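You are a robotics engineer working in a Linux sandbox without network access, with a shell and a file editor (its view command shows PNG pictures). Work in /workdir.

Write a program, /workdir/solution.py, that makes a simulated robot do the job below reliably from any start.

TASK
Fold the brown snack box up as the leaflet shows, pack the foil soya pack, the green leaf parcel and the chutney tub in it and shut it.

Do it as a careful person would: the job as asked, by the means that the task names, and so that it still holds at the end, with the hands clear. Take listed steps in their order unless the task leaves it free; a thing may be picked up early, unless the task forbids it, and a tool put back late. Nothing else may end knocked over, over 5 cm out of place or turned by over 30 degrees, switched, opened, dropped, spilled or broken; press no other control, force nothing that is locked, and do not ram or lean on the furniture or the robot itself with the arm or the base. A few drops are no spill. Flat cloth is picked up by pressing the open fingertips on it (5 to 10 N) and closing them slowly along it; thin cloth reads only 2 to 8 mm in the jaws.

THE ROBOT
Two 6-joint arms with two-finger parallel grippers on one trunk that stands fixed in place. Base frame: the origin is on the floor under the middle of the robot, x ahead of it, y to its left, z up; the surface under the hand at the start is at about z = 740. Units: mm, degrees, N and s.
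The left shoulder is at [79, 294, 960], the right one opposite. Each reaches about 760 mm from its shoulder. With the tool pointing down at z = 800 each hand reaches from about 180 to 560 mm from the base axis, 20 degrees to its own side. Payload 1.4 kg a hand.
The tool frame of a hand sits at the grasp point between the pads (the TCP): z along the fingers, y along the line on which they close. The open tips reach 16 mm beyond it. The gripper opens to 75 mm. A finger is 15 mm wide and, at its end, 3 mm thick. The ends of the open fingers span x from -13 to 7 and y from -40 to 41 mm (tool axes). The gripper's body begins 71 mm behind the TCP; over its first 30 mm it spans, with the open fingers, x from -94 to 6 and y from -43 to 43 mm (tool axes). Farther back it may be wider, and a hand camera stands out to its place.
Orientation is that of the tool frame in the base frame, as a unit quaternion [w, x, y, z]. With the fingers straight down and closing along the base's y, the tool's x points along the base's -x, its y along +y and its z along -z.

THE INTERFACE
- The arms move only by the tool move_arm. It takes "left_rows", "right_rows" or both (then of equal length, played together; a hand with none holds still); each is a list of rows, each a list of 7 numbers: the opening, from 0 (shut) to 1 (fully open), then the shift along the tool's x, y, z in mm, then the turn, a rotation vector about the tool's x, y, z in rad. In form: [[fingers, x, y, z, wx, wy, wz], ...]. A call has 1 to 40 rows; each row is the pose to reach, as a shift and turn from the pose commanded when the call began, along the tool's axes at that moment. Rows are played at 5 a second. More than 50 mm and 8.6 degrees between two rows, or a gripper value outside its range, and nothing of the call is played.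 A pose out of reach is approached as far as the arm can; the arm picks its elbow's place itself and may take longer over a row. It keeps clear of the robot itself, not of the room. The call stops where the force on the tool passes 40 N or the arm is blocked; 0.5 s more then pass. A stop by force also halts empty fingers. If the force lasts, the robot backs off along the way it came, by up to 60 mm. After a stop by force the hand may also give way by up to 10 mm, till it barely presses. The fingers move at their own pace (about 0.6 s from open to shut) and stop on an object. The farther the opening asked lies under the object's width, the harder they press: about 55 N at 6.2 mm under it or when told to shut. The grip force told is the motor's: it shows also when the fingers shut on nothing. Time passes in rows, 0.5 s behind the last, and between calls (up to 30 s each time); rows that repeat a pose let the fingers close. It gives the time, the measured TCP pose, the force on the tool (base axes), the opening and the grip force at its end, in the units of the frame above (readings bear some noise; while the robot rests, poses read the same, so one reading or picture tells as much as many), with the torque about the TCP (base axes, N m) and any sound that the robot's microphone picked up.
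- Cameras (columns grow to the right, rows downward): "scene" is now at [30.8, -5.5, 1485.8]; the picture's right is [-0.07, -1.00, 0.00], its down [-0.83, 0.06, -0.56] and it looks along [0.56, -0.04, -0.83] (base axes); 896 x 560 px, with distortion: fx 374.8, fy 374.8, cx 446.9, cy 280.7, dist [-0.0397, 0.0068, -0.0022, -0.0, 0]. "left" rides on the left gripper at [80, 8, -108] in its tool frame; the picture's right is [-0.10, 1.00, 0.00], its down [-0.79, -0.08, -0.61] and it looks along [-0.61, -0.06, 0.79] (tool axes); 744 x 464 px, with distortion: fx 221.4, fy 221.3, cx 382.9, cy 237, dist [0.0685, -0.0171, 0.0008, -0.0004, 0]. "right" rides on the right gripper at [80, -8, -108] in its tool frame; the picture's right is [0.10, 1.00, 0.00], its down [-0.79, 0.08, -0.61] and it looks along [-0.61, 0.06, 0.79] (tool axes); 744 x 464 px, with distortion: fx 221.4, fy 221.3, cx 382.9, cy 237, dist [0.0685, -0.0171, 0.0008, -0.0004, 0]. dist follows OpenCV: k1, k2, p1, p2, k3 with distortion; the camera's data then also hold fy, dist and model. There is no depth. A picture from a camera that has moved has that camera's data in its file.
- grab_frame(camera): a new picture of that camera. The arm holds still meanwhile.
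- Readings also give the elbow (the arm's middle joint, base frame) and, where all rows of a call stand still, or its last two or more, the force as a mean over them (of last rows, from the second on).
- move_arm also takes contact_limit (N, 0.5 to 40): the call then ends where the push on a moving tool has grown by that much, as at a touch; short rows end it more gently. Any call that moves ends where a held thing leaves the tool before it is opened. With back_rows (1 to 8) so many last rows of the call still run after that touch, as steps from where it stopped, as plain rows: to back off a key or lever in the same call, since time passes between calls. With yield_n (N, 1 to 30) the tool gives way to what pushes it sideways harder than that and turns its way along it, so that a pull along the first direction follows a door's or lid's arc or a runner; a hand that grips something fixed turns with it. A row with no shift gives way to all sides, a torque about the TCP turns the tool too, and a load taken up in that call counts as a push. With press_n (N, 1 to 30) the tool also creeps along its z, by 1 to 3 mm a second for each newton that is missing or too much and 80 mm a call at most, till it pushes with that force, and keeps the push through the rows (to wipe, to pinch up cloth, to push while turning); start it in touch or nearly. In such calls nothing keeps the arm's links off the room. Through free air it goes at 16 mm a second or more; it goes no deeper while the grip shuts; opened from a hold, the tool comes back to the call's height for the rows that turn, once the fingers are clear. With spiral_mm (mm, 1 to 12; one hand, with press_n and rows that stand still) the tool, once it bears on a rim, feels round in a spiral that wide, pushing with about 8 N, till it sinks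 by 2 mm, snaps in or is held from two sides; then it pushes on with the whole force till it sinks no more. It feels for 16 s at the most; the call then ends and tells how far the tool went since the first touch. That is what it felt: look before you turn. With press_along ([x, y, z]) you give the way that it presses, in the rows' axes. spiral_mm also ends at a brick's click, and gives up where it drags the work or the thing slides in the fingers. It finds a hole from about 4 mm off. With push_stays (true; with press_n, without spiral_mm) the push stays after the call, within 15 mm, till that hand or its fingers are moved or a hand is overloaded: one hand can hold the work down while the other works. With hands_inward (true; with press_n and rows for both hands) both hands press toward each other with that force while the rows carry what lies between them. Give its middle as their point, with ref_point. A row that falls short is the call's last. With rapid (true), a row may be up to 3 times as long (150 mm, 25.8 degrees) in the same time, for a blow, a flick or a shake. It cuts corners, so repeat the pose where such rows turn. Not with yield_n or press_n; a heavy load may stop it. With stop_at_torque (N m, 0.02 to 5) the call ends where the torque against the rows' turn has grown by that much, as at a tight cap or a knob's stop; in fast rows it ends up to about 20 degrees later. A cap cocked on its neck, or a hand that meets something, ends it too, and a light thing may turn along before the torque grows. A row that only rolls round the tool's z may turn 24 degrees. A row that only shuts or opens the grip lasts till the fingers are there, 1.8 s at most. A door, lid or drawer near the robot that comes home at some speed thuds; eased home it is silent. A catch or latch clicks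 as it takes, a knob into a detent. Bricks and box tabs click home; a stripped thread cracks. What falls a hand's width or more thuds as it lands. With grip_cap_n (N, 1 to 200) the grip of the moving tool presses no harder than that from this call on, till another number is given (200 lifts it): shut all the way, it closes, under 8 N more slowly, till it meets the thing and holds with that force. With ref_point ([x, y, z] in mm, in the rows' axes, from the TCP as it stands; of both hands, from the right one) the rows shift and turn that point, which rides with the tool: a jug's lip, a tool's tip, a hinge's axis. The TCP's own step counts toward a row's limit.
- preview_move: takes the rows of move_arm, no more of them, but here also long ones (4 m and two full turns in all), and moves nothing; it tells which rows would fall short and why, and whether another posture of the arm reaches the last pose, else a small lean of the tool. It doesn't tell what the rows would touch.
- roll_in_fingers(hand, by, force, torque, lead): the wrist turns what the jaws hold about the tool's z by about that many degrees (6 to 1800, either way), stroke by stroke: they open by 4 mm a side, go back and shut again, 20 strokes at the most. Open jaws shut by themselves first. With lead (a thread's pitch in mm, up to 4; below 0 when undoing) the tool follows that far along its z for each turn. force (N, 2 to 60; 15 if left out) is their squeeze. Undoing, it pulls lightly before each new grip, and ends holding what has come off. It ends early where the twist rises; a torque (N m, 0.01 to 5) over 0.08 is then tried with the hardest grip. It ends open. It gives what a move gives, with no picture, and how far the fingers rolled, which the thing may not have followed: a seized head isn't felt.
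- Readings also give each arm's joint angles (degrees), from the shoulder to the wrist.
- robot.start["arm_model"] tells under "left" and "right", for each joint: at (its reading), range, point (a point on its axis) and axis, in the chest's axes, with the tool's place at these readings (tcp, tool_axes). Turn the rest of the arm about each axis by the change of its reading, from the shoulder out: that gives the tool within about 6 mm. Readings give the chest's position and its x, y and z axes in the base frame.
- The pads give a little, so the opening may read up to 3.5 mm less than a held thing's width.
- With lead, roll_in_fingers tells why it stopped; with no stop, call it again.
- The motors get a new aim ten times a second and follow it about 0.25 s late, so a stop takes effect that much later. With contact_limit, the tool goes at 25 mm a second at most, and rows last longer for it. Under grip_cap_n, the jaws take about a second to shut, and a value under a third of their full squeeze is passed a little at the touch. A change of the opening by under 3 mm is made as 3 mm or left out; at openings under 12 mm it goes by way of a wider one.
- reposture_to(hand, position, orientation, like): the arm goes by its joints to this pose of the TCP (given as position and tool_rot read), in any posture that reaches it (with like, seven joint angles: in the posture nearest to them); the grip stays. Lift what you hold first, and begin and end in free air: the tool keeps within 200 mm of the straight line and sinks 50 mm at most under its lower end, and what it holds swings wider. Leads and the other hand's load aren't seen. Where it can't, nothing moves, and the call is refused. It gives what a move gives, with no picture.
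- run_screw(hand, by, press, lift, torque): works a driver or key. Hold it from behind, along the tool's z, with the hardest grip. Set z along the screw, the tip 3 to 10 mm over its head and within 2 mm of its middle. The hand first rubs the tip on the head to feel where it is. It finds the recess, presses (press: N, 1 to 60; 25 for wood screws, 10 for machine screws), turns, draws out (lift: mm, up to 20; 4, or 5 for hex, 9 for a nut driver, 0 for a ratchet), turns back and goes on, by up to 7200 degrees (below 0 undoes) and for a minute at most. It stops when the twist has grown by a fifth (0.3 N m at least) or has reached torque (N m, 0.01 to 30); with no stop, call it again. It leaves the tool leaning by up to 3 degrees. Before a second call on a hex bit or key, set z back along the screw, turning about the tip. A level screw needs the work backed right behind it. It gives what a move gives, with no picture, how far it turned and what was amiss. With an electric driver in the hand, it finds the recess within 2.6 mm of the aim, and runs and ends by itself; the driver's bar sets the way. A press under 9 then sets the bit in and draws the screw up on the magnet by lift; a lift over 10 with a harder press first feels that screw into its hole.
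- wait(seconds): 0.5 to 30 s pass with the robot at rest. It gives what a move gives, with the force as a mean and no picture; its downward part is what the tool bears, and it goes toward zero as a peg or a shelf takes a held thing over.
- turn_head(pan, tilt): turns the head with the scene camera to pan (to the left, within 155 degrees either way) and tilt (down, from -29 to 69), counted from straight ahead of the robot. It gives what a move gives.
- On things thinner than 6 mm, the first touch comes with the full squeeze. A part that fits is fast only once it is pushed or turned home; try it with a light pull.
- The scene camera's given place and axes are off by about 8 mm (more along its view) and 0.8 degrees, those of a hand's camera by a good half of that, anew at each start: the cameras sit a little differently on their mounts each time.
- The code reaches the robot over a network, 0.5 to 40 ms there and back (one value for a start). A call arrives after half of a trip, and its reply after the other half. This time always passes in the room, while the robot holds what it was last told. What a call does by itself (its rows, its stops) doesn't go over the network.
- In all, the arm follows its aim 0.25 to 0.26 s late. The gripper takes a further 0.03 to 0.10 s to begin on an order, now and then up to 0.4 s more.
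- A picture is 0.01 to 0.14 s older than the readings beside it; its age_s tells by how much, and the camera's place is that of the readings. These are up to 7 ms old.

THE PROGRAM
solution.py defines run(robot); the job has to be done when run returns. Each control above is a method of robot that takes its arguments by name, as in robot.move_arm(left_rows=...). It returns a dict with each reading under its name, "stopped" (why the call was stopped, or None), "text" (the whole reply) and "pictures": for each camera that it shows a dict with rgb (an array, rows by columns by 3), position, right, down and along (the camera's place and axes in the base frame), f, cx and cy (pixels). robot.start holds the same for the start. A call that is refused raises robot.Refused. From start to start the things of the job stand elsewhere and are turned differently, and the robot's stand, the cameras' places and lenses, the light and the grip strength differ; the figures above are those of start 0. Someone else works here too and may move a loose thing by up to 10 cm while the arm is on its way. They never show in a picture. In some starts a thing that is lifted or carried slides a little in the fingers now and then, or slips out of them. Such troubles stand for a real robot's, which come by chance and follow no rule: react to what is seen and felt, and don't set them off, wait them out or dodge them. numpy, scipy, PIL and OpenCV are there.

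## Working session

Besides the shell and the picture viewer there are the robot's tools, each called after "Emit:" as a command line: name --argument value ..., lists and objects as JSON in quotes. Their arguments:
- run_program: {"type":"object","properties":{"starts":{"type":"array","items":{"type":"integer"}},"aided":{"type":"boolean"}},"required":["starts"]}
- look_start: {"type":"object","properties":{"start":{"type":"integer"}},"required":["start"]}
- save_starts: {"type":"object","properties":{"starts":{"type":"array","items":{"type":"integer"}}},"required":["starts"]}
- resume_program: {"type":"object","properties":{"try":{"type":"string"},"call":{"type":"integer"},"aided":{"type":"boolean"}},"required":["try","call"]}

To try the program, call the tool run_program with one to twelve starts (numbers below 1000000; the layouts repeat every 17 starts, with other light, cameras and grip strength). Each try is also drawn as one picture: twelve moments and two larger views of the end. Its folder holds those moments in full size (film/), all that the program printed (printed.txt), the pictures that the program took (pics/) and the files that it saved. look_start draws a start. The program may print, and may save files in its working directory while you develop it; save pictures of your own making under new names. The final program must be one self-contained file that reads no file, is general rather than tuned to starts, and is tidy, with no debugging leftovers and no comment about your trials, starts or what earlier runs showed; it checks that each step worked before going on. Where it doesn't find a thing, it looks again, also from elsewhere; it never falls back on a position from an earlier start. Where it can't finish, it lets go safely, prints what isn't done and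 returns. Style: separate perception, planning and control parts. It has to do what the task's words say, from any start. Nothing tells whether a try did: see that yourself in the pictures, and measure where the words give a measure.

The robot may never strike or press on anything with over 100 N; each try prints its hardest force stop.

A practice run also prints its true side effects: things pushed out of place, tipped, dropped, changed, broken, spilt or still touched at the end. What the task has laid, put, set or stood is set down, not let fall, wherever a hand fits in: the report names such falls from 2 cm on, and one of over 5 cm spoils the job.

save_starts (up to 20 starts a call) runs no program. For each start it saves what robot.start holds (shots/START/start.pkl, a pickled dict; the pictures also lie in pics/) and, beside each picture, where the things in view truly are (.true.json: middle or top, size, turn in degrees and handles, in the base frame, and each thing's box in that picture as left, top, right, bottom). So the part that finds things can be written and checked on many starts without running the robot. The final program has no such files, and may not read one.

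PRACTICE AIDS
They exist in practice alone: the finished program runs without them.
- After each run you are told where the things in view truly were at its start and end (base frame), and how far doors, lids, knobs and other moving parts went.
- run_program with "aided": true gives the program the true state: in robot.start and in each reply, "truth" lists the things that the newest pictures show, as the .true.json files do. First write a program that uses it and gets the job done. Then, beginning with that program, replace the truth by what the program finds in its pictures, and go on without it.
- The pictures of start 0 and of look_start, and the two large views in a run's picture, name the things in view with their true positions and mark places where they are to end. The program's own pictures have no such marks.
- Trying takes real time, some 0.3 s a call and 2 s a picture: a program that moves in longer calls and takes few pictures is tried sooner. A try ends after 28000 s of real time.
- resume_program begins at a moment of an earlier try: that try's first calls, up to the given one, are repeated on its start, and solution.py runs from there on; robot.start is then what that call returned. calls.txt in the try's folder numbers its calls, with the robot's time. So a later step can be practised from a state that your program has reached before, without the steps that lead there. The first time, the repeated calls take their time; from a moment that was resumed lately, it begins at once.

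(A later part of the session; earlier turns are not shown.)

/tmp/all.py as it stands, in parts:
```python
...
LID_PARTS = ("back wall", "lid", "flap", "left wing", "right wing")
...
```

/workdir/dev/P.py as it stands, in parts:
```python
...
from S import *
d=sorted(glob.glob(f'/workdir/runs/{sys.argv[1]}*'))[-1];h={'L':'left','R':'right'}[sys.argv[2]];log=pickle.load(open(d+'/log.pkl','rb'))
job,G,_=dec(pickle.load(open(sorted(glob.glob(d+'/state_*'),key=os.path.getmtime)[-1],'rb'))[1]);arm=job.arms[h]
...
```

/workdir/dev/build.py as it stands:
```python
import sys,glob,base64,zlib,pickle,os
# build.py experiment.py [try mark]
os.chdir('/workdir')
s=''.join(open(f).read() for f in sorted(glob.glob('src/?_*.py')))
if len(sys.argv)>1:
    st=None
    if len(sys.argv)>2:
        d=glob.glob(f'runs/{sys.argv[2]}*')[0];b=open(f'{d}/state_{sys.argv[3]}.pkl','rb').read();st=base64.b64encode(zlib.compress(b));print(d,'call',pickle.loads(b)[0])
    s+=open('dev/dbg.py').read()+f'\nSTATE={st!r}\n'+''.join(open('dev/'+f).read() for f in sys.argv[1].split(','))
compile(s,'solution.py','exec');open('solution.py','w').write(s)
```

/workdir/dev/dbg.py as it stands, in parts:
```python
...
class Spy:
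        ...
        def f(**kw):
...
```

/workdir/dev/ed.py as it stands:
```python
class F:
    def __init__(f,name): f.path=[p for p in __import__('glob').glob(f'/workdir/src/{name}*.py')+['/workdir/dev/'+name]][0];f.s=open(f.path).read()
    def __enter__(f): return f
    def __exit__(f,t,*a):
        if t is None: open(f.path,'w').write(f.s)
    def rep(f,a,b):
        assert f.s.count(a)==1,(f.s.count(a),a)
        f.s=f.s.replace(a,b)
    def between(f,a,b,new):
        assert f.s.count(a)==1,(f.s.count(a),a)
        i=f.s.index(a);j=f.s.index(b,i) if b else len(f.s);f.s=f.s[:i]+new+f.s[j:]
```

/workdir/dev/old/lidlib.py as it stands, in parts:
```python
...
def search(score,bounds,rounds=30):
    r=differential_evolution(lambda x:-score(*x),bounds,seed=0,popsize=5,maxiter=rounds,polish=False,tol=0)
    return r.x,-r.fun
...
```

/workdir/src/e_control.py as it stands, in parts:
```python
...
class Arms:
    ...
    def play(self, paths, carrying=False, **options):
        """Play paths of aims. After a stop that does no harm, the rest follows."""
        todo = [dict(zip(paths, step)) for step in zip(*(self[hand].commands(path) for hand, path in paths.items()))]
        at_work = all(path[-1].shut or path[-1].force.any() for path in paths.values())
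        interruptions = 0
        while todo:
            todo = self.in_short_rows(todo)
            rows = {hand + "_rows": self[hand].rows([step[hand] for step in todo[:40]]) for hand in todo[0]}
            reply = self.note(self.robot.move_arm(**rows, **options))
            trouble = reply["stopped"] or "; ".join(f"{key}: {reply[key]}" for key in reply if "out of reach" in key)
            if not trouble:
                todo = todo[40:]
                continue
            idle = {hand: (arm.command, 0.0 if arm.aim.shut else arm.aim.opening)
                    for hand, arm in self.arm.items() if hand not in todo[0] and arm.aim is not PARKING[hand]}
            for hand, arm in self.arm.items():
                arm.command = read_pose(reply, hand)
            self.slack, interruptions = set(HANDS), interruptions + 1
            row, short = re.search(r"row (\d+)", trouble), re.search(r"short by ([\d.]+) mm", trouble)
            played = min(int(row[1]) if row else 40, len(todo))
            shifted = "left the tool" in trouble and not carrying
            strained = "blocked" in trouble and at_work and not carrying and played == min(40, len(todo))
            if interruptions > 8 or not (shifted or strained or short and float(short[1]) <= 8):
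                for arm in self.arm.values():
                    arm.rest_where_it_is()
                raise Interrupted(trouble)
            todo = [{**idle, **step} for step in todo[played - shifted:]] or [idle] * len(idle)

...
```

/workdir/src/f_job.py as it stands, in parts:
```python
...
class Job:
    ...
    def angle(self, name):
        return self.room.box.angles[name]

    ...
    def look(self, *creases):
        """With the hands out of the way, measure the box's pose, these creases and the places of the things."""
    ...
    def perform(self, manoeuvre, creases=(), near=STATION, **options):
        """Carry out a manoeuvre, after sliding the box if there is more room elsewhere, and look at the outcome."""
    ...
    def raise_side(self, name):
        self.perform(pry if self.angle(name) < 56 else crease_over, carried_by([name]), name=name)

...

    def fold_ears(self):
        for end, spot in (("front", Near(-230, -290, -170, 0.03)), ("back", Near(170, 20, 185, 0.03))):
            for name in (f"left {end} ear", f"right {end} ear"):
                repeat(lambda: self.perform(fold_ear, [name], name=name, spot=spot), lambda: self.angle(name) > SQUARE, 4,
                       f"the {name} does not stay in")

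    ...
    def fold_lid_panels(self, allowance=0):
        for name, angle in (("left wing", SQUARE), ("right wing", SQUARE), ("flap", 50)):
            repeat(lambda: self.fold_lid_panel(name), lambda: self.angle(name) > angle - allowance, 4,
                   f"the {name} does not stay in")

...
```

```bash
cd /workdir/dev; bash L; cat /tmp/d1.txt /tmp/d2.txt | sed 's/   \(set_a\|pry\|creas\|slide\|fold_\|roll_\|raise\|pack\|shut_\|rake\)\(  \|$\)/  /g; s/   \(set_a\|pry\|creas\|slide\|fold_\|roll_\|raise\|pack\|shut_\|rake\)\(  \|$\)/  /g; s/  */ /g' | grep -v "transit .* table\|^ *$\|calls" | cut -c1-200
```

```text
/workdir/runs/078_start7
595 raise_back_wall tilt-6 P1  => (397,-58,-22) BW=29 LID=-2
619 slide left yaw-90 ->(397,54,-25) FW P0  => (397,55,-25)
644 fold_lid_panel yaw90 LW tilt61 along-30 peak156 seconds25 lead26 swing27 turn0 P6 FL:2 => (396,54,-25) LW=87
675 slide left yaw-90 ->(383,-16,25) FW P0  => (383,-14,24)
690 fold_lid_panel yaw90 RW tilt-28 along30 peak153 seconds25 lead25 swing-12 turn-46 P5  => (387,-17,1) ERR[-2.9  1.1 -0.1] RW=87
727 fold_lid_panel yaw90 FL tilt12 along-16 peak120 seconds0 lead18 swing0 turn10 P0  => (388,-16,6) ERR[-2.1  1.2  0. ] FL=62
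756 pack flip0 end180 spin-59 turn82 tub(467,205,0) P0  loc [0.  1.5 0. ] err [-0.5  1.   0.1] => (388,-16,6)
775 pack flip0 end180 soya(318,340,67) P0  loc [-0.1  2.3  0.2] err [-1.7  3.   0.6] => (384,-16,6) ERR[-2.5  1.  -0.4]
801 pack flip0 end180 turn-35 leaf(500,334,63) P0  loc [1.7 2.3 0. ] err [1.8 1.4 0.5] => (383,-16,6) ERR[-2.7  0.9 -0.3]
827 shut_lid  P9  => (385,-17,5) BW=88 LID=90 RW=110/88* LW=48/88* FL=83 tub unseen soya unseen leaf unseen
870 DONE
870 end t=1506 cpu=39 @(386,-18,741,4,t0) RS=89 LS=90 RFE=90 LFE=90 RBE=90 LBE=90 FW=90 WT=77 IW=102 BW=88 LID=93 RW=88 LW=88 FL=87 tub(398,-68,753,t0) soya(348,-7,753,t0) leaf(426,-1,753,t0)
LAYOUT 10 table 248.0 306.0 leaflet [ 627. -553.] -20 225
LAYOUT 11 table 292.0 294.0 leaflet [ 728. -204.] 1 305
 rake set_aside x380 x_shift3 left flip0 spin6 lean-41 leaf(592,-39,-61) y190 P22 spacing:0
 rake left roll0 swing-29 veer80 stroke62 leaf(383,190,0) P21 RTCT:0
LAYOUT 13 table 144.0 411.0 leaflet [ 603. -102.] 1 436
LAYOUT 4 table 148.0 421.0 leaflet [ 513. -211.] 13 442
 pry slide pry left yaw-90 tilt25 along-35 lean38 RS P21 
 pry left yaw-90 tilt25 along-35 lean38 RS P21 
 fold_ slide left yaw90 ->(372,-25,-16) RS P36 BAL:-6
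 roll_front_wall tilt-28 side_yaw90 side_along-49 top_yaw-26 top_tilt3 top_lean22 top_along-62 P20 OA:0 stand:3
LAYOUT 8 table 281.0 351.0 leaflet [ 746. -159.] -4 421
 pry right yaw90 tilt-12 lean24 RS P25 
 pry right yaw90 tilt-17 lean25 RS P25 
 pry right yaw90 tilt-15 lean24 RS P26 
LAYOUT 3 table 266.0 342.0 leaflet [ 524. -477.] -34 386
 pry right yaw90 tilt-25 along26 lean34 RS P23 
 pry right yaw90 tilt-25 along23 lean34 RS P23 
 pry right yaw90 tilt-25 along24 lean33 RS P23 
 pry fold_ roll_ slide pack pack flip180 end0 spin-81 turn82 lean-3 leaf(575,243,-90) P10 reach:-0
LAYOUT 5 table 190.0 388.0 leaflet [ 521. -393.] -28 442
LAYOUT 9 table 178.0 347.0 leaflet [ 522. -453.] -27 422
LAYOUT 12 table 251.0 458.0 leaflet [ 648. -360.] -27 339
LAYOUT 14 table 284.0 372.0 leaflet [ 765. -342.] 2 415
LAYOUT 15 table 230.0 402.0 leaflet [ 584. -432.] -33 374
LAYOUT 16 table 191.0 454.0 leaflet [ 593. -133.] 12 425
LAYOUT 0 table 283.0 486.0 leaflet [ 722. -186.] -5 438
LAYOUT 1 table 190.0 398.0 leaflet [ 628. -176.] -5 436
LAYOUT 2 table 247.0 359.0 leaflet [ 697. -152.] -4 449
LAYOUT 6 table 239.0 461.0 leaflet [ 705. -230.] 9 438
LAYOUT 7 table 190.0 520.0 leaflet [624. 30.] -18 445
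```

```bash
cd /workdir/dev; cat > /tmp/e.py <<'E'
from ed import F
with F('f') as f:
    f.rep('''        self.fold_lid_panels(allowance=8)
        self.perform(shut_lid, ["back wall", *LID_PARTS[2:]], (384, -70, 0))
''','''        self.perform(shut_lid, ["back wall"], (384, -70, 0))
        if self.angle("back wall") + self.angle("lid") < 75:
            self.look("left wing", "right wing", "flap")
            self.fold_lid_panels(allowance=8)
''')
E
python - </tmp/e.py; cat > M.py <<'E'
# M.py run: one compact paragraph per start
import glob,re,sys
AB={'set_aside':'as','rake':'rk','pry':'p','crease_over':'c','slide':'s','fold_ear':'e','roll_front_wall':'FW','raise_back_wall':'BW','fold_lid_panel':'w','pack':'pk','shut_lid':'SH'}
for d in sorted(glob.glob(f'/workdir/runs/{sys.argv[1]}*'),key=lambda d:int(d.split('start')[1])):
    o=[];m=None
    for l in open(d+'/log.txt'):
        w=l.split();n=w[0]
        if w[1] in AB:
            m=AB[w[1]];P=int(re.search(r' P(\d+)',l)[1]);o.append((f'{n}:' if m in('FW','SH','rk') else '')+m+(f'(P{P})' if P>19 else ''))
        elif w[1]=='look':
            A=re.findall(r'([A-Z]+)=(-?\d+)(/-?\d+)?(\*?)',l);B=[a for a in A if m in('BW','SH') or a[0] not in('BW','LID')]
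            k={'BW':2,'SH':2,'FW':1,'s':0,'as':0,'rk':0,'pk':0}.get(m,1)
            o[-1]+=','.join(a[1]+a[2] for a in B[:k])
            o+=[f'[{n} {a[0]}={a[1]}{a[2]}{a[3]}]' for a in A if a not in B[:k] and a[2] and abs(int(a[1])-int(a[2][1:]))>13]
            e=re.search(r'ERR\[(.*?)\]',l)
            if e and max(abs(float(x))*f for x,f in zip(e[1].split(),(1,1,2)))>5: o.append(f'[{n} ERR{e[1]}]')
            if m!='SH': o+=[f'[{n} {x}]' for x in re.findall(r'\w+ unseen|\w+ off\[.*?\]',l)]
        elif w[1]=='!':
            if 'click' in l: o[-1]+='+'*l.count('click')
            elif 'INT stopped' in l or 'INT left hand out' in l or 'INT right hand out' in l: o[-1]+='INT'
            elif 'left the tool' in l and w[2].startswith(('pry','crease')): pass
            else:
                t=re.sub(r'; the command.*|stopped stopped in |\(the readings.*|the force on the tool passed its limit at |the arm was |out of reach, approached as far as the arm can|hand|the ','',' '.join(w[2:]));o.append(f'<{n} {t[:95]}>')
        elif w[1]=='locate':
            e=re.search(r'err \[(.*?)\]',l)
            if 'unseen' in l or e and max(abs(float(x)) for x in e[1].split()[:2])>6: o.append(f'[{n} {" ".join(w[1:])}]')
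        elif w[1]=='ready': o.append('v'+w[3]+','+w[4])
        elif w[1] in('DONE','FAILED'): o.append(' '.join(w)[:230])
        elif w[1]=='end': o.append(' '.join(x for x in w[2:] if not re.match(r'[A-Z]+=(8[6-9]|9[0-4])$|WT=7[5-9]|IW=10[0-3]|cpu|.*,753,t0',x)))
    print(d.split('_')[-1],re.sub(' +',' ',' '.join(o)))
E
python M.py 078; python build.py w.py
```

```text
start7 BW29,-2 s w87 s w87 w62 pk pk pk 827:SH88,90 [870 RW=110/88*] [870 LW=48/88*] 870 DONE t=1506 @(386,-18,741,4,t0)
```

Emit:
run_program --starts '[0,2,3,4,5,8,10,11,13,14]' --aided true

```text
start 0: the program ran to its end; ended at 1637 s after 991 calls; force stops 0; side effects: none; picture: runs/079_start0/film.png
truly, at the start (base frame, mm): brown snack box middle [456.0, -72.0, 741.0], turned -165.0 degrees; foil soya pack middle [407.0, 190.0, 750.0], turned 29.0 degrees; brown snack box inside top [456.0, -74.0, 743.0], turned -165.0 degrees; green leaf parcel middle [540.0, 312.0, 750.0], turned 55.0 degrees; chutney tub middle [661.0, 146.0, 750.0], turned -19.0 degrees; brown snack box right side middle [346.0, -102.0, 741.0], turned to 0.0 degrees (shut 90.0, open 0.0); brown snack box right front ear middle [316.0, 11.0, 741.0], turned to -0.0 degrees (shut 90.0, open 0.0); brown snack box right back ear middle [378.0, -215.0, 741.0], turned to 0.0 degrees (shut 90.0, open 0.0); brown snack box front wall middle [425.0, 42.0, 741.0], turned to -0.0 degrees (shut 90.0, open 0.0); brown snack box inner wall middle [409.0, 99.0, 741.0], turned to -0.0 degrees (shut 90.0, open 0.0); brown snack box wall top middle [417.0, 71.0, 741.0], turned to -0.0 degrees (shut 90.0, open 0.0); brown snack box back wall middle [487.0, -186.0, 741.0], turned to -0.0 degrees (shut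 90.0, open 0.0); brown snack box left side middle [565.0, -43.0, 741.0], turned to 0.0 degrees (shut 90.0, open 0.0); brown snack box left front ear middle [534.0, 71.0, 741.0], turned to -0.0 degrees (shut 90.0, open 0.0); brown snack box right lid wing middle [418.0, -326.0, 741.0], turned to 0.0 degrees (shut 90.0, open 0.0); brown snack box left back ear middle [596.0, -156.0, 741.0], turned to 0.0 degrees (shut 90.0, open 0.0)
truly, at the end (base frame, mm): brown snack box middle [384.0, -41.0, 741.0], turned 176.0 degrees; foil soya pack middle [350.0, -25.0, 753.0], turned -105.0 degrees; brown snack box inside top [383.0, -42.0, 743.0], turned 176.0 degrees; green leaf parcel middle [460.0, -24.0, 763.0], turned -94.0 degrees; chutney tub middle [387.0, -94.0, 753.0], turned -123.0 degrees; brown snack box lid flap middle [364.0, -338.0, 859.0], turned to 62.3 degrees (shut 90.0, open 0.0); brown snack box right lid wing middle [287.0, -247.0, 821.0], turned to 87.7 degrees (shut 90.0, open 0.0); brown snack box lid middle [369.0, -258.0, 801.0], turned to -1.4 degrees (shut 90.0, open 0.0); brown snack box left lid wing middle [450.0, -258.0, 821.0], turned to 92.5 degrees (shut 90.0, open 0.0); brown snack box back wall middle [376.0, -156.0, 753.0], turned to 26.0 degrees (shut 90.0, open 0.0); brown snack box right back ear middle [320.0, -125.0, 769.0], turned to 90.4 degrees (shut 90.0, open 0.0); brown snack box left back ear middle [435.0, -134.0, 768.0], turned to 87.8 degrees (shut 90.0, open 0.0); brown snack box right side middle [297.0, -35.0, 768.0], turned to 88.7 degrees (shut 90.0, open 0.0)
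truly, parts that move: brown snack box right side turns from 90 (shut) to 0 (open) degrees: 0 at the start, 0 to 147 on the way, 88.7 at the end; brown snack box right front ear turns from 90 (shut) to 0 (open) degrees: -0 at the start, -25.7 to 162.7 on the way, 89.6 at the end; brown snack box right back ear turns from 90 (shut) to 0 (open) degrees: 0 at the start, -26.1 to 162.1 on the way, 90.4 at the end; brown snack box front wall turns from 90 (shut) to 0 (open) degrees: -0 at the start, -0.9 to 90.5 on the way, 89.7 at the end; brown snack box inner wall turns from 90 (shut) to 0 (open) degrees: -0 at the start, -0 to 112.1 on the way, 103.1 at the end; brown snack box wall top turns from 90 (shut) to 0 (open) degrees: -0 at the start, -0.1 to 89.7 on the way, 75.9 at the end; brown snack box back wall turns from 90 (shut) to 0 (open) degrees: -0 at the start, -2.2 to 80.6 on the way, 26 at the end; brown snack box left side turns from 90 (shut) to 0 (open) degrees: 0 at the start, 0 to 156.1 on the way, 89.5 at the end

start 2: the program ran to its end; ended at 1542 s after 862 calls; force stops 0; side effects: none; picture: runs/079_start2/film.png
truly, at the start (base frame, mm): brown snack box middle [430.0, -152.0, 741.0], turned -173.0 degrees; foil soya pack middle [368.0, 249.0, 750.0], turned -119.0 degrees; brown snack box inside top [430.0, -154.0, 743.0], turned -173.0 degrees; green leaf parcel middle [537.0, 201.0, 750.0], turned -10.0 degrees; chutney tub middle [346.0, 126.0, 750.0], turned 49.0 degrees; brown snack box right front ear middle [303.0, -49.0, 741.0], turned to -0.0 degrees (shut 90.0, open 0.0); brown snack box right side middle [317.0, -165.0, 741.0], turned to 0.0 degrees (shut 90.0, open 0.0); brown snack box front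 wall middle [415.0, -34.0, 741.0], turned to -0.0 degrees (shut 90.0, open 0.0); brown snack box wall top middle [412.0, -5.0, 741.0], turned to -0.0 degrees (shut 90.0, open 0.0); brown snack box inner wall middle [408.0, 24.0, 741.0], turned to -0.0 degrees (shut 90.0, open 0.0); brown snack box right back ear middle [332.0, -282.0, 741.0], turned to 0.0 degrees (shut 90.0, open 0.0); brown snack box left front ear middle [528.0, -21.0, 741.0], turned to -0.0 degrees (shut 90.0, open 0.0); brown snack box back wall middle [444.0, -269.0, 741.0], turned to -0.0 degrees (shut 90.0, open 0.0); brown snack box left side middle [542.0, -138.0, 741.0], turned to 0.0 degrees (shut 90.0, open 0.0); brown snack box left back ear middle [556.0, -255.0, 741.0], turned to 0.0 degrees (shut 90.0, open 0.0); brown snack box right lid wing middle [356.0, -397.0, 741.0], turned to 0.0 degrees (shut 90.0, open 0.0)
truly, at the end (base frame, mm): brown snack box back wall middle [388.0, -112.0, 768.0], turned to 87.7 degrees (shut 90.0, open 0.0); cup rack middle [365.0, 785.0, 748.0], turned -90.0 degrees; brown snack box wall top middle [372.0, 69.0, 795.0], turned to 78.7 degrees (shut 90.0, open 0.0); brown snack box front wall middle [372.0, 72.0, 768.0], turned to 89.6 degrees (shut 90.0, open 0.0); brown snack box inner wall middle [372.0, 65.0, 770.0], turned to 100.4 degrees (shut 90.0, open 0.0); brown snack box lid flap middle [373.0, 61.0, 772.0], turned to 87.2 degrees (shut 90.0, open 0.0)
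truly, parts that move: brown snack box right front ear turns from 90 (shut) to 0 (open) degrees: -0 at the start, -45 to 162.1 on the way, 89.6 at the end; brown snack box right side turns from 90 (shut) to 0 (open) degrees: 0 at the start, 0 to 152.3 on the way, 89.3 at the end; brown snack box front wall turns from 90 (shut) to 0 (open) degrees: -0 at the start, -0.7 to 90.5 on the way, 89.6 at the end; brown snack box wall top turns from 90 (shut) to 0 (open) degrees: -0 at the start, -0.2 to 96.4 on the way, 78.7 at the end; brown snack box inner wall turns from 90 (shut) to 0 (open) degrees: -0 at the start, -0 to 109.7 on the way, 100.4 at the end; brown snack box right back ear turns from 90 (shut) to 0 (open) degrees: 0 at the start, -45.4 to 162.2 on the way, 89.9 at the end; brown snack box left front ear turns from 90 (shut) to 0 (open) degrees: -0 at the start, -69.3 to 154.1 on the way, 89.6 at the end; brown snack box back wall turns from 90 (shut) to 0 (open) degrees: -0 at the start, -2 to 90.5 on the way, 87.7 at the end

start 3: the program ran to its end; ended at 1469 s after 849 calls; force stops 0; side effects: none; picture: runs/079_start3/film.png
truly, at the start (base frame, mm): brown snack box middle [509.0, -126.0, 741.0], turned 172.0 degrees; foil soya pack middle [446.0, 175.0, 750.0], turned 6.0 degrees; brown snack box inside top [509.0, -128.0, 743.0], turned 172.0 degrees; green leaf parcel middle [575.0, 243.0, 750.0], turned 90.0 degrees; chutney tub middle [635.0, 39.0, 750.0], turned -131.0 degrees; brown snack box right side middle [397.0, -111.0, 741.0], turned to 0.0 degrees (shut 90.0, open 0.0); brown snack box right back ear middle [382.0, -227.0, 741.0], turned to 0.0 degrees (shut 90.0, open 0.0); brown snack box right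 front ear middle [413.0, 6.0, 741.0], turned to -0.0 degrees (shut 90.0, open 0.0); brown snack box back wall middle [493.0, -243.0, 741.0], turned to -0.0 degrees (shut 90.0, open 0.0); brown snack box right lid wing middle [376.0, -345.0, 741.0], turned to 0.0 degrees (shut 90.0, open 0.0); brown snack box front wall middle [525.0, -9.0, 741.0], turned to -0.0 degrees (shut 90.0, open 0.0); brown snack box wall top middle [529.0, 21.0, 741.0], turned to -0.0 degrees (shut 90.0, open 0.0); brown snack box inner wall middle [533.0, 50.0, 741.0], turned to -0.0 degrees (shut 90.0, open 0.0); brown snack box lid middle [478.0, -355.0, 741.0], turned to 0.0 degrees (shut 90.0, open 0.0); brown snack box left side middle [621.0, -141.0, 741.0], turned to 0.0 degrees (shut 90.0, open 0.0); brown snack box left back ear middle [606.0, -257.0, 741.0], turned to 0.0 degrees (shut 90.0, open 0.0)
truly, at the end (base frame, mm): brown snack box back wall middle [409.0, -108.0, 768.0], turned to 87.6 degrees (shut 90.0, open 0.0); cup rack middle [415.0, 785.0, 748.0], turned -90.0 degrees; brown snack box wall top middle [399.0, 73.0, 795.0], turned to 79.4 degrees (shut 90.0, open 0.0); brown snack box front wall middle [399.0, 76.0, 768.0], turned to 89.6 degrees (shut 90.0, open 0.0); brown snack box inner wall middle [400.0, 69.0, 770.0], turned to 99.7 degrees (shut 90.0, open 0.0); brown snack box lid flap middle [400.0, 64.0, 772.0], turned to 87.3 degrees (shut 90.0, open 0.0)
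truly, parts that move: brown snack box right side turns from 90 (shut) to 0 (open) degrees: 0 at the start, 0 to 148.1 on the way, 89.3 at the end; brown snack box right back ear turns from 90 (shut) to 0 (open) degrees: 0 at the start, -28 to 163 on the way, 89.7 at the end; brown snack box right front ear turns from 90 (shut) to 0 (open) degrees: -0 at the start, -27.8 to 162.8 on the way, 89.6 at the end; brown snack box back wall turns from 90 (shut) to 0 (open) degrees: -0 at the start, -2.1 to 90.5 on the way, 87.6 at the end; brown snack box right lid wing turns from 90 (shut) to 0 (open) degrees: 0 at the start, 0 to 152.1 on the way, 88 at the end; brown snack box front wall turns from 90 (shut) to 0 (open) degrees: -0 at the start, -2.7 to 90.4 on the way, 89.6 at the end; brown snack box wall top turns from 90 (shut) to 0 (open) degrees: -0 at the start, -0.1 to 93.3 on the way, 79.4 at the end; brown snack box inner wall turns from 90 (shut) to 0 (open) degrees: -0 at the start, -0 to 105.6 on the way, 99.7 at the end

start 4: the program ran to its end; ended at 1482 s after 855 calls; force stops 1, the hardest at 40 N; side effects: snack box front is still touched; picture: runs/079_start4/film.png
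truly, at the start (base frame, mm): brown snack box middle [296.0, -70.0, 741.0], turned -179.0 degrees; foil soya pack middle [253.0, 212.0, 750.0], turned 150.0 degrees; brown snack box inside top [296.0, -72.0, 743.0], turned -179.0 degrees; green leaf parcel middle [410.0, 191.0, 750.0], turned -70.0 degrees; chutney tub middle [598.0, 119.0, 750.0], turned -119.0 degrees; brown snack box right side middle [182.0, -72.0, 741.0], turned to 0.0 degrees (shut 90.0, open 0.0); brown snack box front wall middle [294.0, 48.0, 741.0], turned to -0.0 degrees (shut 90.0, open 0.0); brown snack box right front ear middle [181.0, 46.0, 741.0], turned to -0.0 degrees (shut 90.0, open 0.0); brown snack box wall top middle [294.0, 78.0, 741.0], turned to -0.0 degrees (shut 90.0, open 0.0); brown snack box inner wall middle [293.0, 107.0, 741.0], turned to -0.0 degrees (shut 90.0, open 0.0); brown snack box left side middle [409.0, -69.0, 741.0], turned to 0.0 degrees (shut 90.0, open 0.0); brown snack box back wall middle [297.0, -189.0, 741.0], turned to -0.0 degrees (shut 90.0, open 0.0); brown snack box right back ear middle [184.0, -189.0, 741.0], turned to 0.0 degrees (shut 90.0, open 0.0); brown snack box left front ear middle [407.0, 49.0, 741.0], turned to -0.0 degrees (shut 90.0, open 0.0); brown snack box left back ear middle [410.0, -186.0, 741.0], turned to 0.0 degrees (shut 90.0, open 0.0); brown snack box lid middle [299.0, -302.0, 741.0], turned to 0.0 degrees (shut 90.0, open 0.0)
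truly, at the end (base frame, mm): brown snack box middle [245.0, -142.0, 742.0], turned -179.0 degrees; foil soya pack middle [344.0, 294.0, 750.0], turned -177.0 degrees; brown snack box inside top [245.0, -144.0, 744.0], turned -179.0 degrees; green leaf parcel middle [499.0, 257.0, 750.0], turned 0.0 degrees; chutney tub middle [249.0, -267.0, 757.0], turned -41.0 degrees; brown snack box lid flap middle [252.0, -468.0, 779.0], turned to 62.2 degrees (shut 90.0, open 0.0); brown snack box left lid wing middle [333.0, -373.0, 774.0], turned to 85.8 degrees (shut 90.0, open 0.0); brown snack box lid middle [250.0, -373.0, 753.0], turned to -1.7 degrees (shut 90.0, open 0.0); brown snack box right lid wing middle [166.0, -376.0, 774.0], turned to 84.7 degrees (shut 90.0, open 0.0); brown snack box back wall middle [248.0, -260.0, 744.0], turned to 6.2 degrees (shut 90.0, open 0.0); brown snack box left back ear middle [304.0, -227.0, 767.0], turned to 93.8 degrees (shut 90.0, open 0.0); brown snack box right back ear middle [189.0, -231.0, 769.0], turned to 90.7 degrees (shut 90.0, open 0.0); leaflet middle [582.0, -326.0, 873.0], turned -58.0 degrees; brown snack box left side middle [331.0, -140.0, 769.0], turned to 91.4 degrees (shut 90.0, open 0.0); brown snack box wall top middle [244.0, -54.0, 797.0], turned to 81.0 degrees (shut 90.0, open 0.0); brown snack box inner wall middle [244.0, -57.0, 771.0], turned to 98.1 degrees (shut 90.0, open 0.0)
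truly, parts that move: brown snack box right side turns from 90 (shut) to 0 (open) degrees: 0 at the start, 0 to 147.6 on the way, 88.8 at the end; brown snack box front wall turns from 90 (shut) to 0 (open) degrees: -0 at the start, -0.1 to 90.3 on the way, 89.5 at the end; brown snack box right front ear turns from 90 (shut) to 0 (open) degrees: -0 at the start, -24.5 to 162.1 on the way, 89.6 at the end; brown snack box wall top turns from 90 (shut) to 0 (open) degrees: -0 at the start, -0.1 to 96.4 on the way, 81 at the end; brown snack box inner wall turns from 90 (shut) to 0 (open) degrees: -0 at the start, -0 to 108 on the way, 98.1 at the end; brown snack box left side turns from 90 (shut) to 0 (open) degrees: 0 at the start, 0 to 148.6 on the way, 91.4 at the end; brown snack box back wall turns from 90 (shut) to 0 (open) degrees: -0 at the start, -1.4 to 74.7 on the way, 6.2 at the end; brown snack box right back ear turns from 90 (shut) to 0 (open) degrees: 0 at the start, -24.7 to 162.8 on the way, 90.7 at the end

start 5: the program ran to its end; ended at 1306 s after 741 calls; force stops 0; side effects: none; picture: runs/079_start5/film.png
truly, at the start (base frame, mm): brown snack box middle [366.0, -126.0, 741.0], turned 160.0 degrees; foil soya pack middle [597.0, 176.0, 750.0], turned 158.0 degrees; brown snack box inside top [365.0, -128.0, 743.0], turned 160.0 degrees; green leaf parcel middle [505.0, 283.0, 750.0], turned -13.0 degrees; chutney tub middle [414.0, 157.0, 750.0], turned 177.0 degrees; brown snack box right side middle [259.0, -88.0, 741.0], turned to 0.0 degrees (shut 90.0, open 0.0); brown snack box right front ear middle [299.0, 23.0, 741.0], turned to -0.0 degrees (shut 90.0, open 0.0); brown snack box inner wall middle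 [426.0, 41.0, 741.0], turned to -0.0 degrees (shut 90.0, open 0.0); brown snack box right back ear middle [220.0, -199.0, 741.0], turned to 0.0 degrees (shut 90.0, open 0.0); brown snack box front wall middle [406.0, -15.0, 741.0], turned to -0.0 degrees (shut 90.0, open 0.0); brown snack box wall top middle [416.0, 13.0, 741.0], turned to -0.0 degrees (shut 90.0, open 0.0); brown snack box back wall middle [326.0, -237.0, 741.0], turned to -0.0 degrees (shut 90.0, open 0.0); brown snack box left side middle [472.0, -164.0, 741.0], turned to -0.0 degrees (shut 90.0, open 0.0); brown snack box left front ear middle [512.0, -53.0, 741.0], turned to -0.0 degrees (shut 90.0, open 0.0); brown snack box right lid wing middle [190.0, -313.0, 741.0], turned to 0.0 degrees (shut 90.0, open 0.0); brown snack box left back ear middle [433.0, -275.0, 741.0], turned to 0.0 degrees (shut 90.0, open 0.0)
truly, at the end (base frame, mm): brown snack box back wall middle [394.0, -106.0, 768.0], turned to 87.7 degrees (shut 90.0, open 0.0); brown snack box wall top middle [370.0, 74.0, 795.0], turned to 78.8 degrees (shut 90.0, open 0.0); brown snack box front wall middle [369.0, 77.0, 768.0], turned to 89.6 degrees (shut 90.0, open 0.0); brown snack box inner wall middle [370.0, 70.0, 770.0], turned to 100.2 degrees (shut 90.0, open 0.0); brown snack box lid flap middle [371.0, 65.0, 769.0], turned to 86.3 degrees (shut 90.0, open 0.0); brown snack box right lid wing middle [300.0, -29.0, 772.0], turned to 88.0 degrees (shut 90.0, open 0.0); cup rack middle [315.0, 835.0, 748.0], turned -90.0 degrees
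truly, parts that move: brown snack box right side turns from 90 (shut) to 0 (open) degrees: 0 at the start, 0 to 154.8 on the way, 89.5 at the end; brown snack box right front ear turns from 90 (shut) to 0 (open) degrees: -0 at the start, -53.9 to 162.3 on the way, 89.6 at the end; brown snack box inner wall turns from 90 (shut) to 0 (open) degrees: -0 at the start, -0 to 110.6 on the way, 100.2 at the end; brown snack box right back ear turns from 90 (shut) to 0 (open) degrees: 0 at the start, -54.2 to 162.2 on the way, 89.6 at the end; brown snack box front wall turns from 90 (shut) to 0 (open) degrees: -0 at the start, -0.6 to 90.4 on the way, 89.6 at the end; brown snack box wall top turns from 90 (shut) to 0 (open) degrees: -0 at the start, -0.1 to 96.4 on the way, 78.8 at the end; brown snack box back wall turns from 90 (shut) to 0 (open) degrees: -0 at the start, -1.3 to 90.5 on the way, 87.7 at the end; brown snack box left side turns from 90 (shut) to 0 (open) degrees: -0 at the start, -0 to 152.8 on the way, 89.5 at the end

start 8: the program ran to its end; ended at 1226 s after 717 calls; force stops 0; side effects: none; picture: runs/079_start8/film.png
truly, at the start (base frame, mm): brown snack box middle [531.0, -222.0, 741.0], turned 171.0 degrees; foil soya pack middle [488.0, 217.0, 750.0], turned 140.0 degrees; brown snack box inside top [531.0, -224.0, 743.0], turned 171.0 degrees; green leaf parcel middle [473.0, 99.0, 750.0], turned 20.0 degrees; chutney tub middle [680.0, 16.0, 750.0], turned -6.0 degrees; brown snack box right side middle [419.0, -205.0, 741.0], turned to 0.0 degrees (shut 90.0, open 0.0); brown snack box right back ear middle [401.0, -321.0, 741.0], turned to 0.0 degrees (shut 90.0, open 0.0); brown snack box right front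 ear middle [438.0, -89.0, 741.0], turned to -0.0 degrees (shut 90.0, open 0.0); brown snack box back wall middle [513.0, -339.0, 741.0], turned to -0.0 degrees (shut 90.0, open 0.0); brown snack box right lid wing middle [393.0, -438.0, 741.0], turned to 0.0 degrees (shut 90.0, open 0.0); brown snack box front wall middle [549.0, -106.0, 741.0], turned to -0.0 degrees (shut 90.0, open 0.0); brown snack box wall top middle [554.0, -76.0, 741.0], turned to -0.0 degrees (shut 90.0, open 0.0); brown snack box lid middle [495.0, -451.0, 741.0], turned to 0.0 degrees (shut 90.0, open 0.0); brown snack box inner wall middle [559.0, -47.0, 741.0], turned to -0.0 degrees (shut 90.0, open 0.0); cup rack middle [415.0, 785.0, 748.0], turned -90.0 degrees; brown snack box left side middle [643.0, -240.0, 741.0], turned to 0.0 degrees (shut 90.0, open 0.0)
truly, at the end (base frame, mm): brown snack box middle [398.0, -81.0, 742.0], turned 152.0 degrees; foil soya pack middle [488.0, 217.0, 750.0], turned 140.0 degrees; brown snack box inside top [397.0, -82.0, 743.0], turned 152.0 degrees; green leaf parcel middle [495.0, 309.0, 750.0], turned 0.0 degrees; chutney tub middle [381.0, 266.0, 750.0], turned -4.0 degrees; brown snack box lid flap middle [240.0, -381.0, 742.0], turned to 0.0 degrees (shut 90.0, open 0.0); brown snack box lid middle [290.0, -285.0, 741.0], turned to 0.0 degrees (shut 90.0, open 0.0); brown snack box left lid wing middle [379.0, -336.0, 742.0], turned to 0.2 degrees (shut 90.0, open 0.0); brown snack box right lid wing middle [198.0, -240.0, 742.0], turned to 0.5 degrees (shut 90.0, open 0.0); brown snack box back wall middle [343.0, -185.0, 742.0], turned to -0.1 degrees (shut 90.0, open 0.0); brown snack box left back ear middle [408.0, -185.0, 768.0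], turned to 90.0 degrees (shut 90.0, open 0.0); brown snack box right back ear middle [306.0, -131.0, 769.0], turned to 90.5 degrees (shut 90.0, open 0.0); brown snack box left side middle [475.0, -121.0, 768.0], turned to 89.6 degrees (shut 90.0, open 0.0); cup rack middle [415.0, 785.0, 748.0], turned -90.0 degrees; brown snack box right side middle [321.0, -40.0, 768.0], turned to 88.6 degrees (shut 90.0, open 0.0)
truly, parts that move: brown snack box right side turns from 90 (shut) to 0 (open) degrees: 0 at the start, 0 to 143.2 on the way, 88.6 at the end; brown snack box right back ear turns from 90 (shut) to 0 (open) degrees: 0 at the start, -13.7 to 162.8 on the way, 90.5 at the end; brown snack box right front ear turns from 90 (shut) to 0 (open) degrees: -0 at the start, -13.5 to 162.3 on the way, 89.6 at the end; brown snack box back wall turns from 90 (shut) to 0 (open) degrees: -0 at the start, -2.1 to 1 on the way, -0.1 at the end; brown snack box right lid wing turns from 90 (shut) to 0 (open) degrees: 0 at the start, 0 to 0.6 on the way, 0.5 at the end; brown snack box front wall turns from 90 (shut) to 0 (open) degrees: -0 at the start, -0.7 to 90.5 on the way, 89.6 at the end; brown snack box wall top turns from 90 (shut) to 0 (open) degrees: -0 at the start, -0.1 to 89.5 on the way, 77.9 at the end; brown snack box lid turns from 90 (shut) to 0 (open) degrees: 0 at the start, -0.2 to 0.2 on the way, 0 at the end

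start 10: the program ran to its end; ended at 1534 s after 897 calls; force stops 1, the hardest at 40 N; side effects: none; picture: runs/079_start10/film.png
truly, at the start (base frame, mm): brown snack box middle [379.0, -263.0, 741.0], turned -179.0 degrees; foil soya pack middle [356.0, 47.0, 750.0], turned -158.0 degrees; brown snack box inside top [379.0, -264.0, 743.0], turned -179.0 degrees; green leaf parcel middle [647.0, 34.0, 750.0], turned 179.0 degrees; chutney tub middle [605.0, -125.0, 750.0], turned -160.0 degrees; brown snack box right side middle [266.0, -265.0, 741.0], turned to -0.0 degrees (shut 90.0, open 0.0); brown snack box right front ear middle [263.0, -147.0, 741.0], turned to -0.0 degrees (shut 90.0, open 0.0); brown snack box front wall middle [376.0, -144.0, 741.0], turned to -0.0 degrees (shut 90.0, open 0.0); brown snack box wall top middle [376.0, -114.0, 741.0], turned to -0.0 degrees (shut 90.0, open 0.0); brown snack box inner wall middle [375.0, -85.0, 741.0], turned to -0.0 degrees (shut 90.0, open 0.0); brown snack box right back ear middle [268.0, -382.0, 741.0], turned to 0.0 degrees (shut 90.0, open 0.0); brown snack box back wall middle [381.0, -381.0, 741.0], turned to -0.0 degrees (shut 90.0, open 0.0); brown snack box left side middle [492.0, -260.0, 741.0], turned to 0.0 degrees (shut 90.0, open 0.0); brown snack box left front ear middle [489.0, -143.0, 741.0], turned to -0.0 degrees (shut 90.0, open 0.0); brown snack box left back ear middle [494.0, -378.0, 741.0], turned to 0.0 degrees (shut 90.0, open 0.0); brown snack box lid middle [383.0, -494.0, 741.0], turned to 0.0 degrees (shut 90.0, open 0.0)
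truly, at the end (base frame, mm): cup rack middle [365.0, 735.0, 748.0], turned -90.0 degrees; brown snack box back wall middle [397.0, -123.0, 768.0], turned to 87.7 degrees (shut 90.0, open 0.0); brown snack box wall top middle [375.0, 56.0, 795.0], turned to 76.1 degrees (shut 90.0, open 0.0); brown snack box front wall middle [375.0, 60.0, 768.0], turned to 89.6 degrees (shut 90.0, open 0.0); brown snack box inner wall middle [375.0, 53.0, 770.0], turned to 102.9 degrees (shut 90.0, open 0.0); brown snack box lid flap middle [376.0, 48.0, 771.0], turned to 86.9 degrees (shut 90.0, open 0.0)
truly, parts that move: brown snack box right side turns from 90 (shut) to 0 (open) degrees: -0 at the start, -0 to 143.9 on the way, 89.4 at the end; brown snack box right front ear turns from 90 (shut) to 0 (open) degrees: -0 at the start, -18.4 to 162.5 on the way, 89.6 at the end; brown snack box front wall turns from 90 (shut) to 0 (open) degrees: -0 at the start, -0.2 to 90.4 on the way, 89.6 at the end; brown snack box wall top turns from 90 (shut) to 0 (open) degrees: -0 at the start, -0.2 to 86.8 on the way, 76.1 at the end; brown snack box inner wall turns from 90 (shut) to 0 (open) degrees: -0 at the start, -0 to 108.8 on the way, 102.9 at the end; brown snack box right back ear turns from 90 (shut) to 0 (open) degrees: 0 at the start, -18.6 to 162.4 on the way, 89.8 at the end; brown snack box back wall turns from 90 (shut) to 0 (open) degrees: -0 at the start, -1.9 to 90.5 on the way, 87.7 at the end; brown snack box left side turns from 90 (shut) to 0 (open) degrees: 0 at the start, 0 to 144.3 on the way, 89.4 at the end

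start 11: the program ran to its end; ended at 1663 s after 972 calls; force stops 1, the hardest at 40 N; side effects: none; picture: runs/079_start11/film.png
truly, at the start (base frame, mm): brown snack box middle [463.0, -282.0, 741.0], turned -161.0 degrees; foil soya pack middle [497.0, 146.0, 750.0], turned -157.0 degrees; brown snack box inside top [464.0, -284.0, 743.0], turned -161.0 degrees; green leaf parcel middle [654.0, -138.0, 750.0], turned 119.0 degrees; chutney tub middle [614.0, 34.0, 750.0], turned -17.0 degrees; brown snack box right front ear middle [318.0, -209.0, 741.0], turned to -0.0 degrees (shut 90.0, open 0.0); brown snack box right side middle [356.0, -320.0, 741.0], turned to 0.0 degrees (shut 90.0, open 0.0); brown snack box front wall middle [424.0, -171.0, 741.0], turned to -0.0 degrees (shut 90.0, open 0.0); brown snack box wall top middle [414.0, -142.0, 741.0], turned to -0.0 degrees (shut 90.0, open 0.0); brown snack box inner wall middle [404.0, -115.0, 741.0], turned to -0.0 degrees (shut 90.0, open 0.0); brown snack box right back ear middle [396.0, -431.0, 741.0], turned to 0.0 degrees (shut 90.0, open 0.0); brown snack box left front ear middle [531.0, -134.0, 741.0], turned to -0.0 degrees (shut 90.0, open 0.0); brown snack box back wall middle [502.0, -394.0, 741.0], turned to -0.0 degrees (shut 90.0, open 0.0); brown snack box left side middle [570.0, -245.0, 741.0], turned to 0.0 degrees (shut 90.0, open 0.0); brown snack box left back ear middle [609.0, -356.0, 741.0], turned to 0.0 degrees (shut 90.0, open 0.0); brown snack box right lid wing middle [444.0, -538.0, 741.0], turned to 0.0 degrees (shut 90.0, open 0.0)
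truly, at the end (base frame, mm): cup rack middle [415.0, 735.0, 748.0], turned -90.0 degrees; brown snack box back wall middle [417.0, -119.0, 768.0], turned to 87.6 degrees (shut 90.0, open 0.0); brown snack box wall top middle [400.0, 61.0, 795.0], turned to 81.1 degrees (shut 90.0, open 0.0); brown snack box front wall middle [400.0, 64.0, 768.0], turned to 89.5 degrees (shut 90.0, open 0.0); brown snack box inner wall middle [400.0, 57.0, 769.0], turned to 98.0 degrees (shut 90.0, open 0.0); brown snack box lid flap middle [401.0, 53.0, 772.0], turned to 87.2 degrees (shut 90.0, open 0.0)
truly, parts that move: brown snack box right front ear turns from 90 (shut) to 0 (open) degrees: -0 at the start, -37.5 to 162 on the way, 89.6 at the end; brown snack box right side turns from 90 (shut) to 0 (open) degrees: 0 at the start, 0 to 150.4 on the way, 89.3 at the end; brown snack box front wall turns from 90 (shut) to 0 (open) degrees: -0 at the start, -1.5 to 90.5 on the way, 89.5 at the end; brown snack box wall top turns from 90 (shut) to 0 (open) degrees: -0 at the start, -0.2 to 96.5 on the way, 81.1 at the end; brown snack box inner wall turns from 90 (shut) to 0 (open) degrees: -0 at the start, -0.1 to 103.7 on the way, 98 at the end; brown snack box right back ear turns from 90 (shut) to 0 (open) degrees: 0 at the start, -38 to 162.3 on the way, 89.6 at the end; brown snack box left front ear turns from 90 (shut) to 0 (open) degrees: -0 at the start, -42.1 to 157.4 on the way, 89.6 at the end; brown snack box back wall turns from 90 (shut) to 0 (open) degrees: -0 at the start, -2.2 to 90.5 on the way, 87.6 at the end

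start 13: the program ran to its end; ended at 1464 s after 815 calls; force stops 0; side effects: none; picture: runs/079_start13/film.png
truly, at the start (base frame, mm): brown snack box middle [336.0, -7.0, 741.0], turned 178.0 degrees; foil soya pack middle [253.0, 271.0, 750.0], turned -18.0 degrees; brown snack box inside top [336.0, -8.0, 743.0], turned 178.0 degrees; green leaf parcel middle [529.0, 103.0, 750.0], turned 127.0 degrees; chutney tub middle [552.0, -9.0, 750.0], turned -69.0 degrees; brown snack box back wall middle [332.0, -125.0, 741.0], turned to -0.0 degrees (shut 90.0, open 0.0); brown snack box right back ear middle [219.0, -120.0, 741.0], turned to 0.0 degrees (shut 90.0, open 0.0); brown snack box left back ear middle [445.0, -128.0, 741.0], turned to 0.0 degrees (shut 90.0, open 0.0); brown snack box right side middle [223.0, -3.0, 741.0], turned to 0.0 degrees (shut 90.0, open 0.0); brown snack box left side middle [449.0, -10.0, 741.0], turned to 0.0 degrees (shut 90.0, open 0.0); brown snack box lid middle [328.0, -238.0, 741.0], turned to 0.0 degrees (shut 90.0, open 0.0); brown snack box right lid wing middle [225.0, -238.0, 741.0], turned to 0.0 degrees (shut 90.0, open 0.0); brown snack box left lid wing middle [431.0, -245.0, 741.0], turned to 0.0 degrees (shut 90.0, open 0.0); brown snack box front wall middle [340.0, 112.0, 741.0], turned to -0.0 degrees (shut 90.0, open 0.0); brown snack box inner wall middle [342.0, 171.0, 741.0], turned to -0.0 degrees (shut 90.0, open 0.0); brown snack box wall top middle [341.0, 141.0, 741.0], turned to -0.0 degrees (shut 90.0, open 0.0)
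truly, at the end (base frame, mm): brown snack box back wall middle [405.0, -116.0, 768.0], turned to 87.7 degrees (shut 90.0, open 0.0); brown snack box wall top middle [383.0, 64.0, 795.0], turned to 79.7 degrees (shut 90.0, open 0.0); brown snack box front wall middle [382.0, 68.0, 768.0], turned to 89.6 degrees (shut 90.0, open 0.0); brown snack box inner wall middle [383.0, 61.0, 770.0], turned to 99.4 degrees (shut 90.0, open 0.0); brown snack box lid flap middle [384.0, 56.0, 771.0], turned to 87.0 degrees (shut 90.0, open 0.0)
truly, parts that move: brown snack box back wall turns from 90 (shut) to 0 (open) degrees: -0 at the start, -1.1 to 90.5 on the way, 87.7 at the end; brown snack box right back ear turns from 90 (shut) to 0 (open) degrees: 0 at the start, -53.6 to 162.4 on the way, 89.8 at the end; brown snack box left back ear turns from 90 (shut) to 0 (open) degrees: 0 at the start, -49.2 to 150 on the way, 89.5 at the end; brown snack box right side turns from 90 (shut) to 0 (open) degrees: 0 at the start, 0 to 154.6 on the way, 89.4 at the end; brown snack box left side turns from 90 (shut) to 0 (open) degrees: 0 at the start, 0 to 153.4 on the way, 89.3 at the end; brown snack box lid turns from 90 (shut) to 0 (open) degrees: 0 at the start, -2.9 to 92.7 on the way, 92.7 at the end; brown snack box right lid wing turns from 90 (shut) to 0 (open) degrees: 0 at the start, 0 to 154.5 on the way, 88 at the end; brown snack box left lid wing turns from 90 (shut) to 0 (open) degrees: 0 at the start, 0 to 154.7 on the way, 88 at the end

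start 14: the program ran to its end; ended at 1482 s after 850 calls; force stops 1, the hardest at 43 N; side effects: none; picture: runs/079_start14/film.png
truly, at the start (base frame, mm): brown snack box middle [436.0, -66.0, 741.0], turned -179.0 degrees; foil soya pack middle [714.0, 96.0, 750.0], turned -94.0 degrees; brown snack box inside top [436.0, -67.0, 743.0], turned -179.0 degrees; green leaf parcel middle [485.0, 243.0, 750.0], turned -139.0 degrees; chutney tub middle [588.0, 93.0, 750.0], turned -145.0 degrees; brown snack box right side middle [323.0, -68.0, 741.0], turned to 0.0 degrees (shut 90.0, open 0.0); brown snack box right front ear middle [320.0, 49.0, 741.0], turned to -0.0 degrees (shut 90.0, open 0.0); brown snack box right back ear middle [326.0, -186.0, 741.0], turned to 0.0 degrees (shut 90.0, open 0.0); brown snack box inner wall middle [432.0, 112.0, 741.0], turned to -0.0 degrees (shut 90.0, open 0.0); brown snack box wall top middle [432.0, 83.0, 741.0], turned to -0.0 degrees (shut 90.0, open 0.0); brown snack box front wall middle [433.0, 53.0, 741.0], turned to -0.0 degrees (shut 90.0, open 0.0); brown snack box back wall middle [439.0, -184.0, 741.0], turned to -0.0 degrees (shut 90.0, open 0.0); brown snack box right lid wing middle [340.0, -303.0, 741.0], turned to 0.0 degrees (shut 90.0, open 0.0); brown snack box lid middle [442.0, -297.0, 741.0], turned to 0.0 degrees (shut 90.0, open 0.0); brown snack box left front ear middle [546.0, 55.0, 741.0], turned to -0.0 degrees (shut 90.0, open 0.0); brown snack box left side middle [549.0, -63.0, 741.0], turned to 0.0 degrees (shut 90.0, open 0.0)
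truly, at the end (base frame, mm): brown snack box back wall middle [399.0, -101.0, 768.0], turned to 87.6 degrees (shut 90.0, open 0.0); brown snack box wall top middle [380.0, 79.0, 795.0], turned to 81.3 degrees (shut 90.0, open 0.0); cup rack middle [415.0, 785.0, 748.0], turned -90.0 degrees; brown snack box front wall middle [380.0, 82.0, 768.0], turned to 89.5 degrees (shut 90.0, open 0.0); brown snack box inner wall middle [381.0, 75.0, 769.0], turned to 97.9 degrees (shut 90.0, open 0.0); brown snack box lid flap middle [381.0, 71.0, 772.0], turned to 87.2 degrees (shut 90.0, open 0.0)
truly, parts that move: brown snack box right side turns from 90 (shut) to 0 (open) degrees: 0 at the start, 0 to 143.1 on the way, 89.3 at the end; brown snack box right front ear turns from 90 (shut) to 0 (open) degrees: -0 at the start, -13.4 to 162.2 on the way, 89.6 at the end; brown snack box right back ear turns from 90 (shut) to 0 (open) degrees: 0 at the start, -13.4 to 162.2 on the way, 89.8 at the end; brown snack box inner wall turns from 90 (shut) to 0 (open) degrees: -0 at the start, -0 to 105.3 on the way, 97.9 at the end; brown snack box wall top turns from 90 (shut) to 0 (open) degrees: -0 at the start, -0.1 to 96.5 on the way, 81.3 at the end; brown snack box front wall turns from 90 (shut) to 0 (open) degrees: -0 at the start, -1.7 to 90.4 on the way, 89.5 at the end; brown snack box back wall turns from 90 (shut) to 0 (open) degrees: -0 at the start, -2.2 to 90.5 on the way, 87.6 at the end; brown snack box right lid wing turns from 90 (shut) to 0 (open) degrees: 0 at the start, -13.1 to 151.2 on the way, 88 at the end
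```

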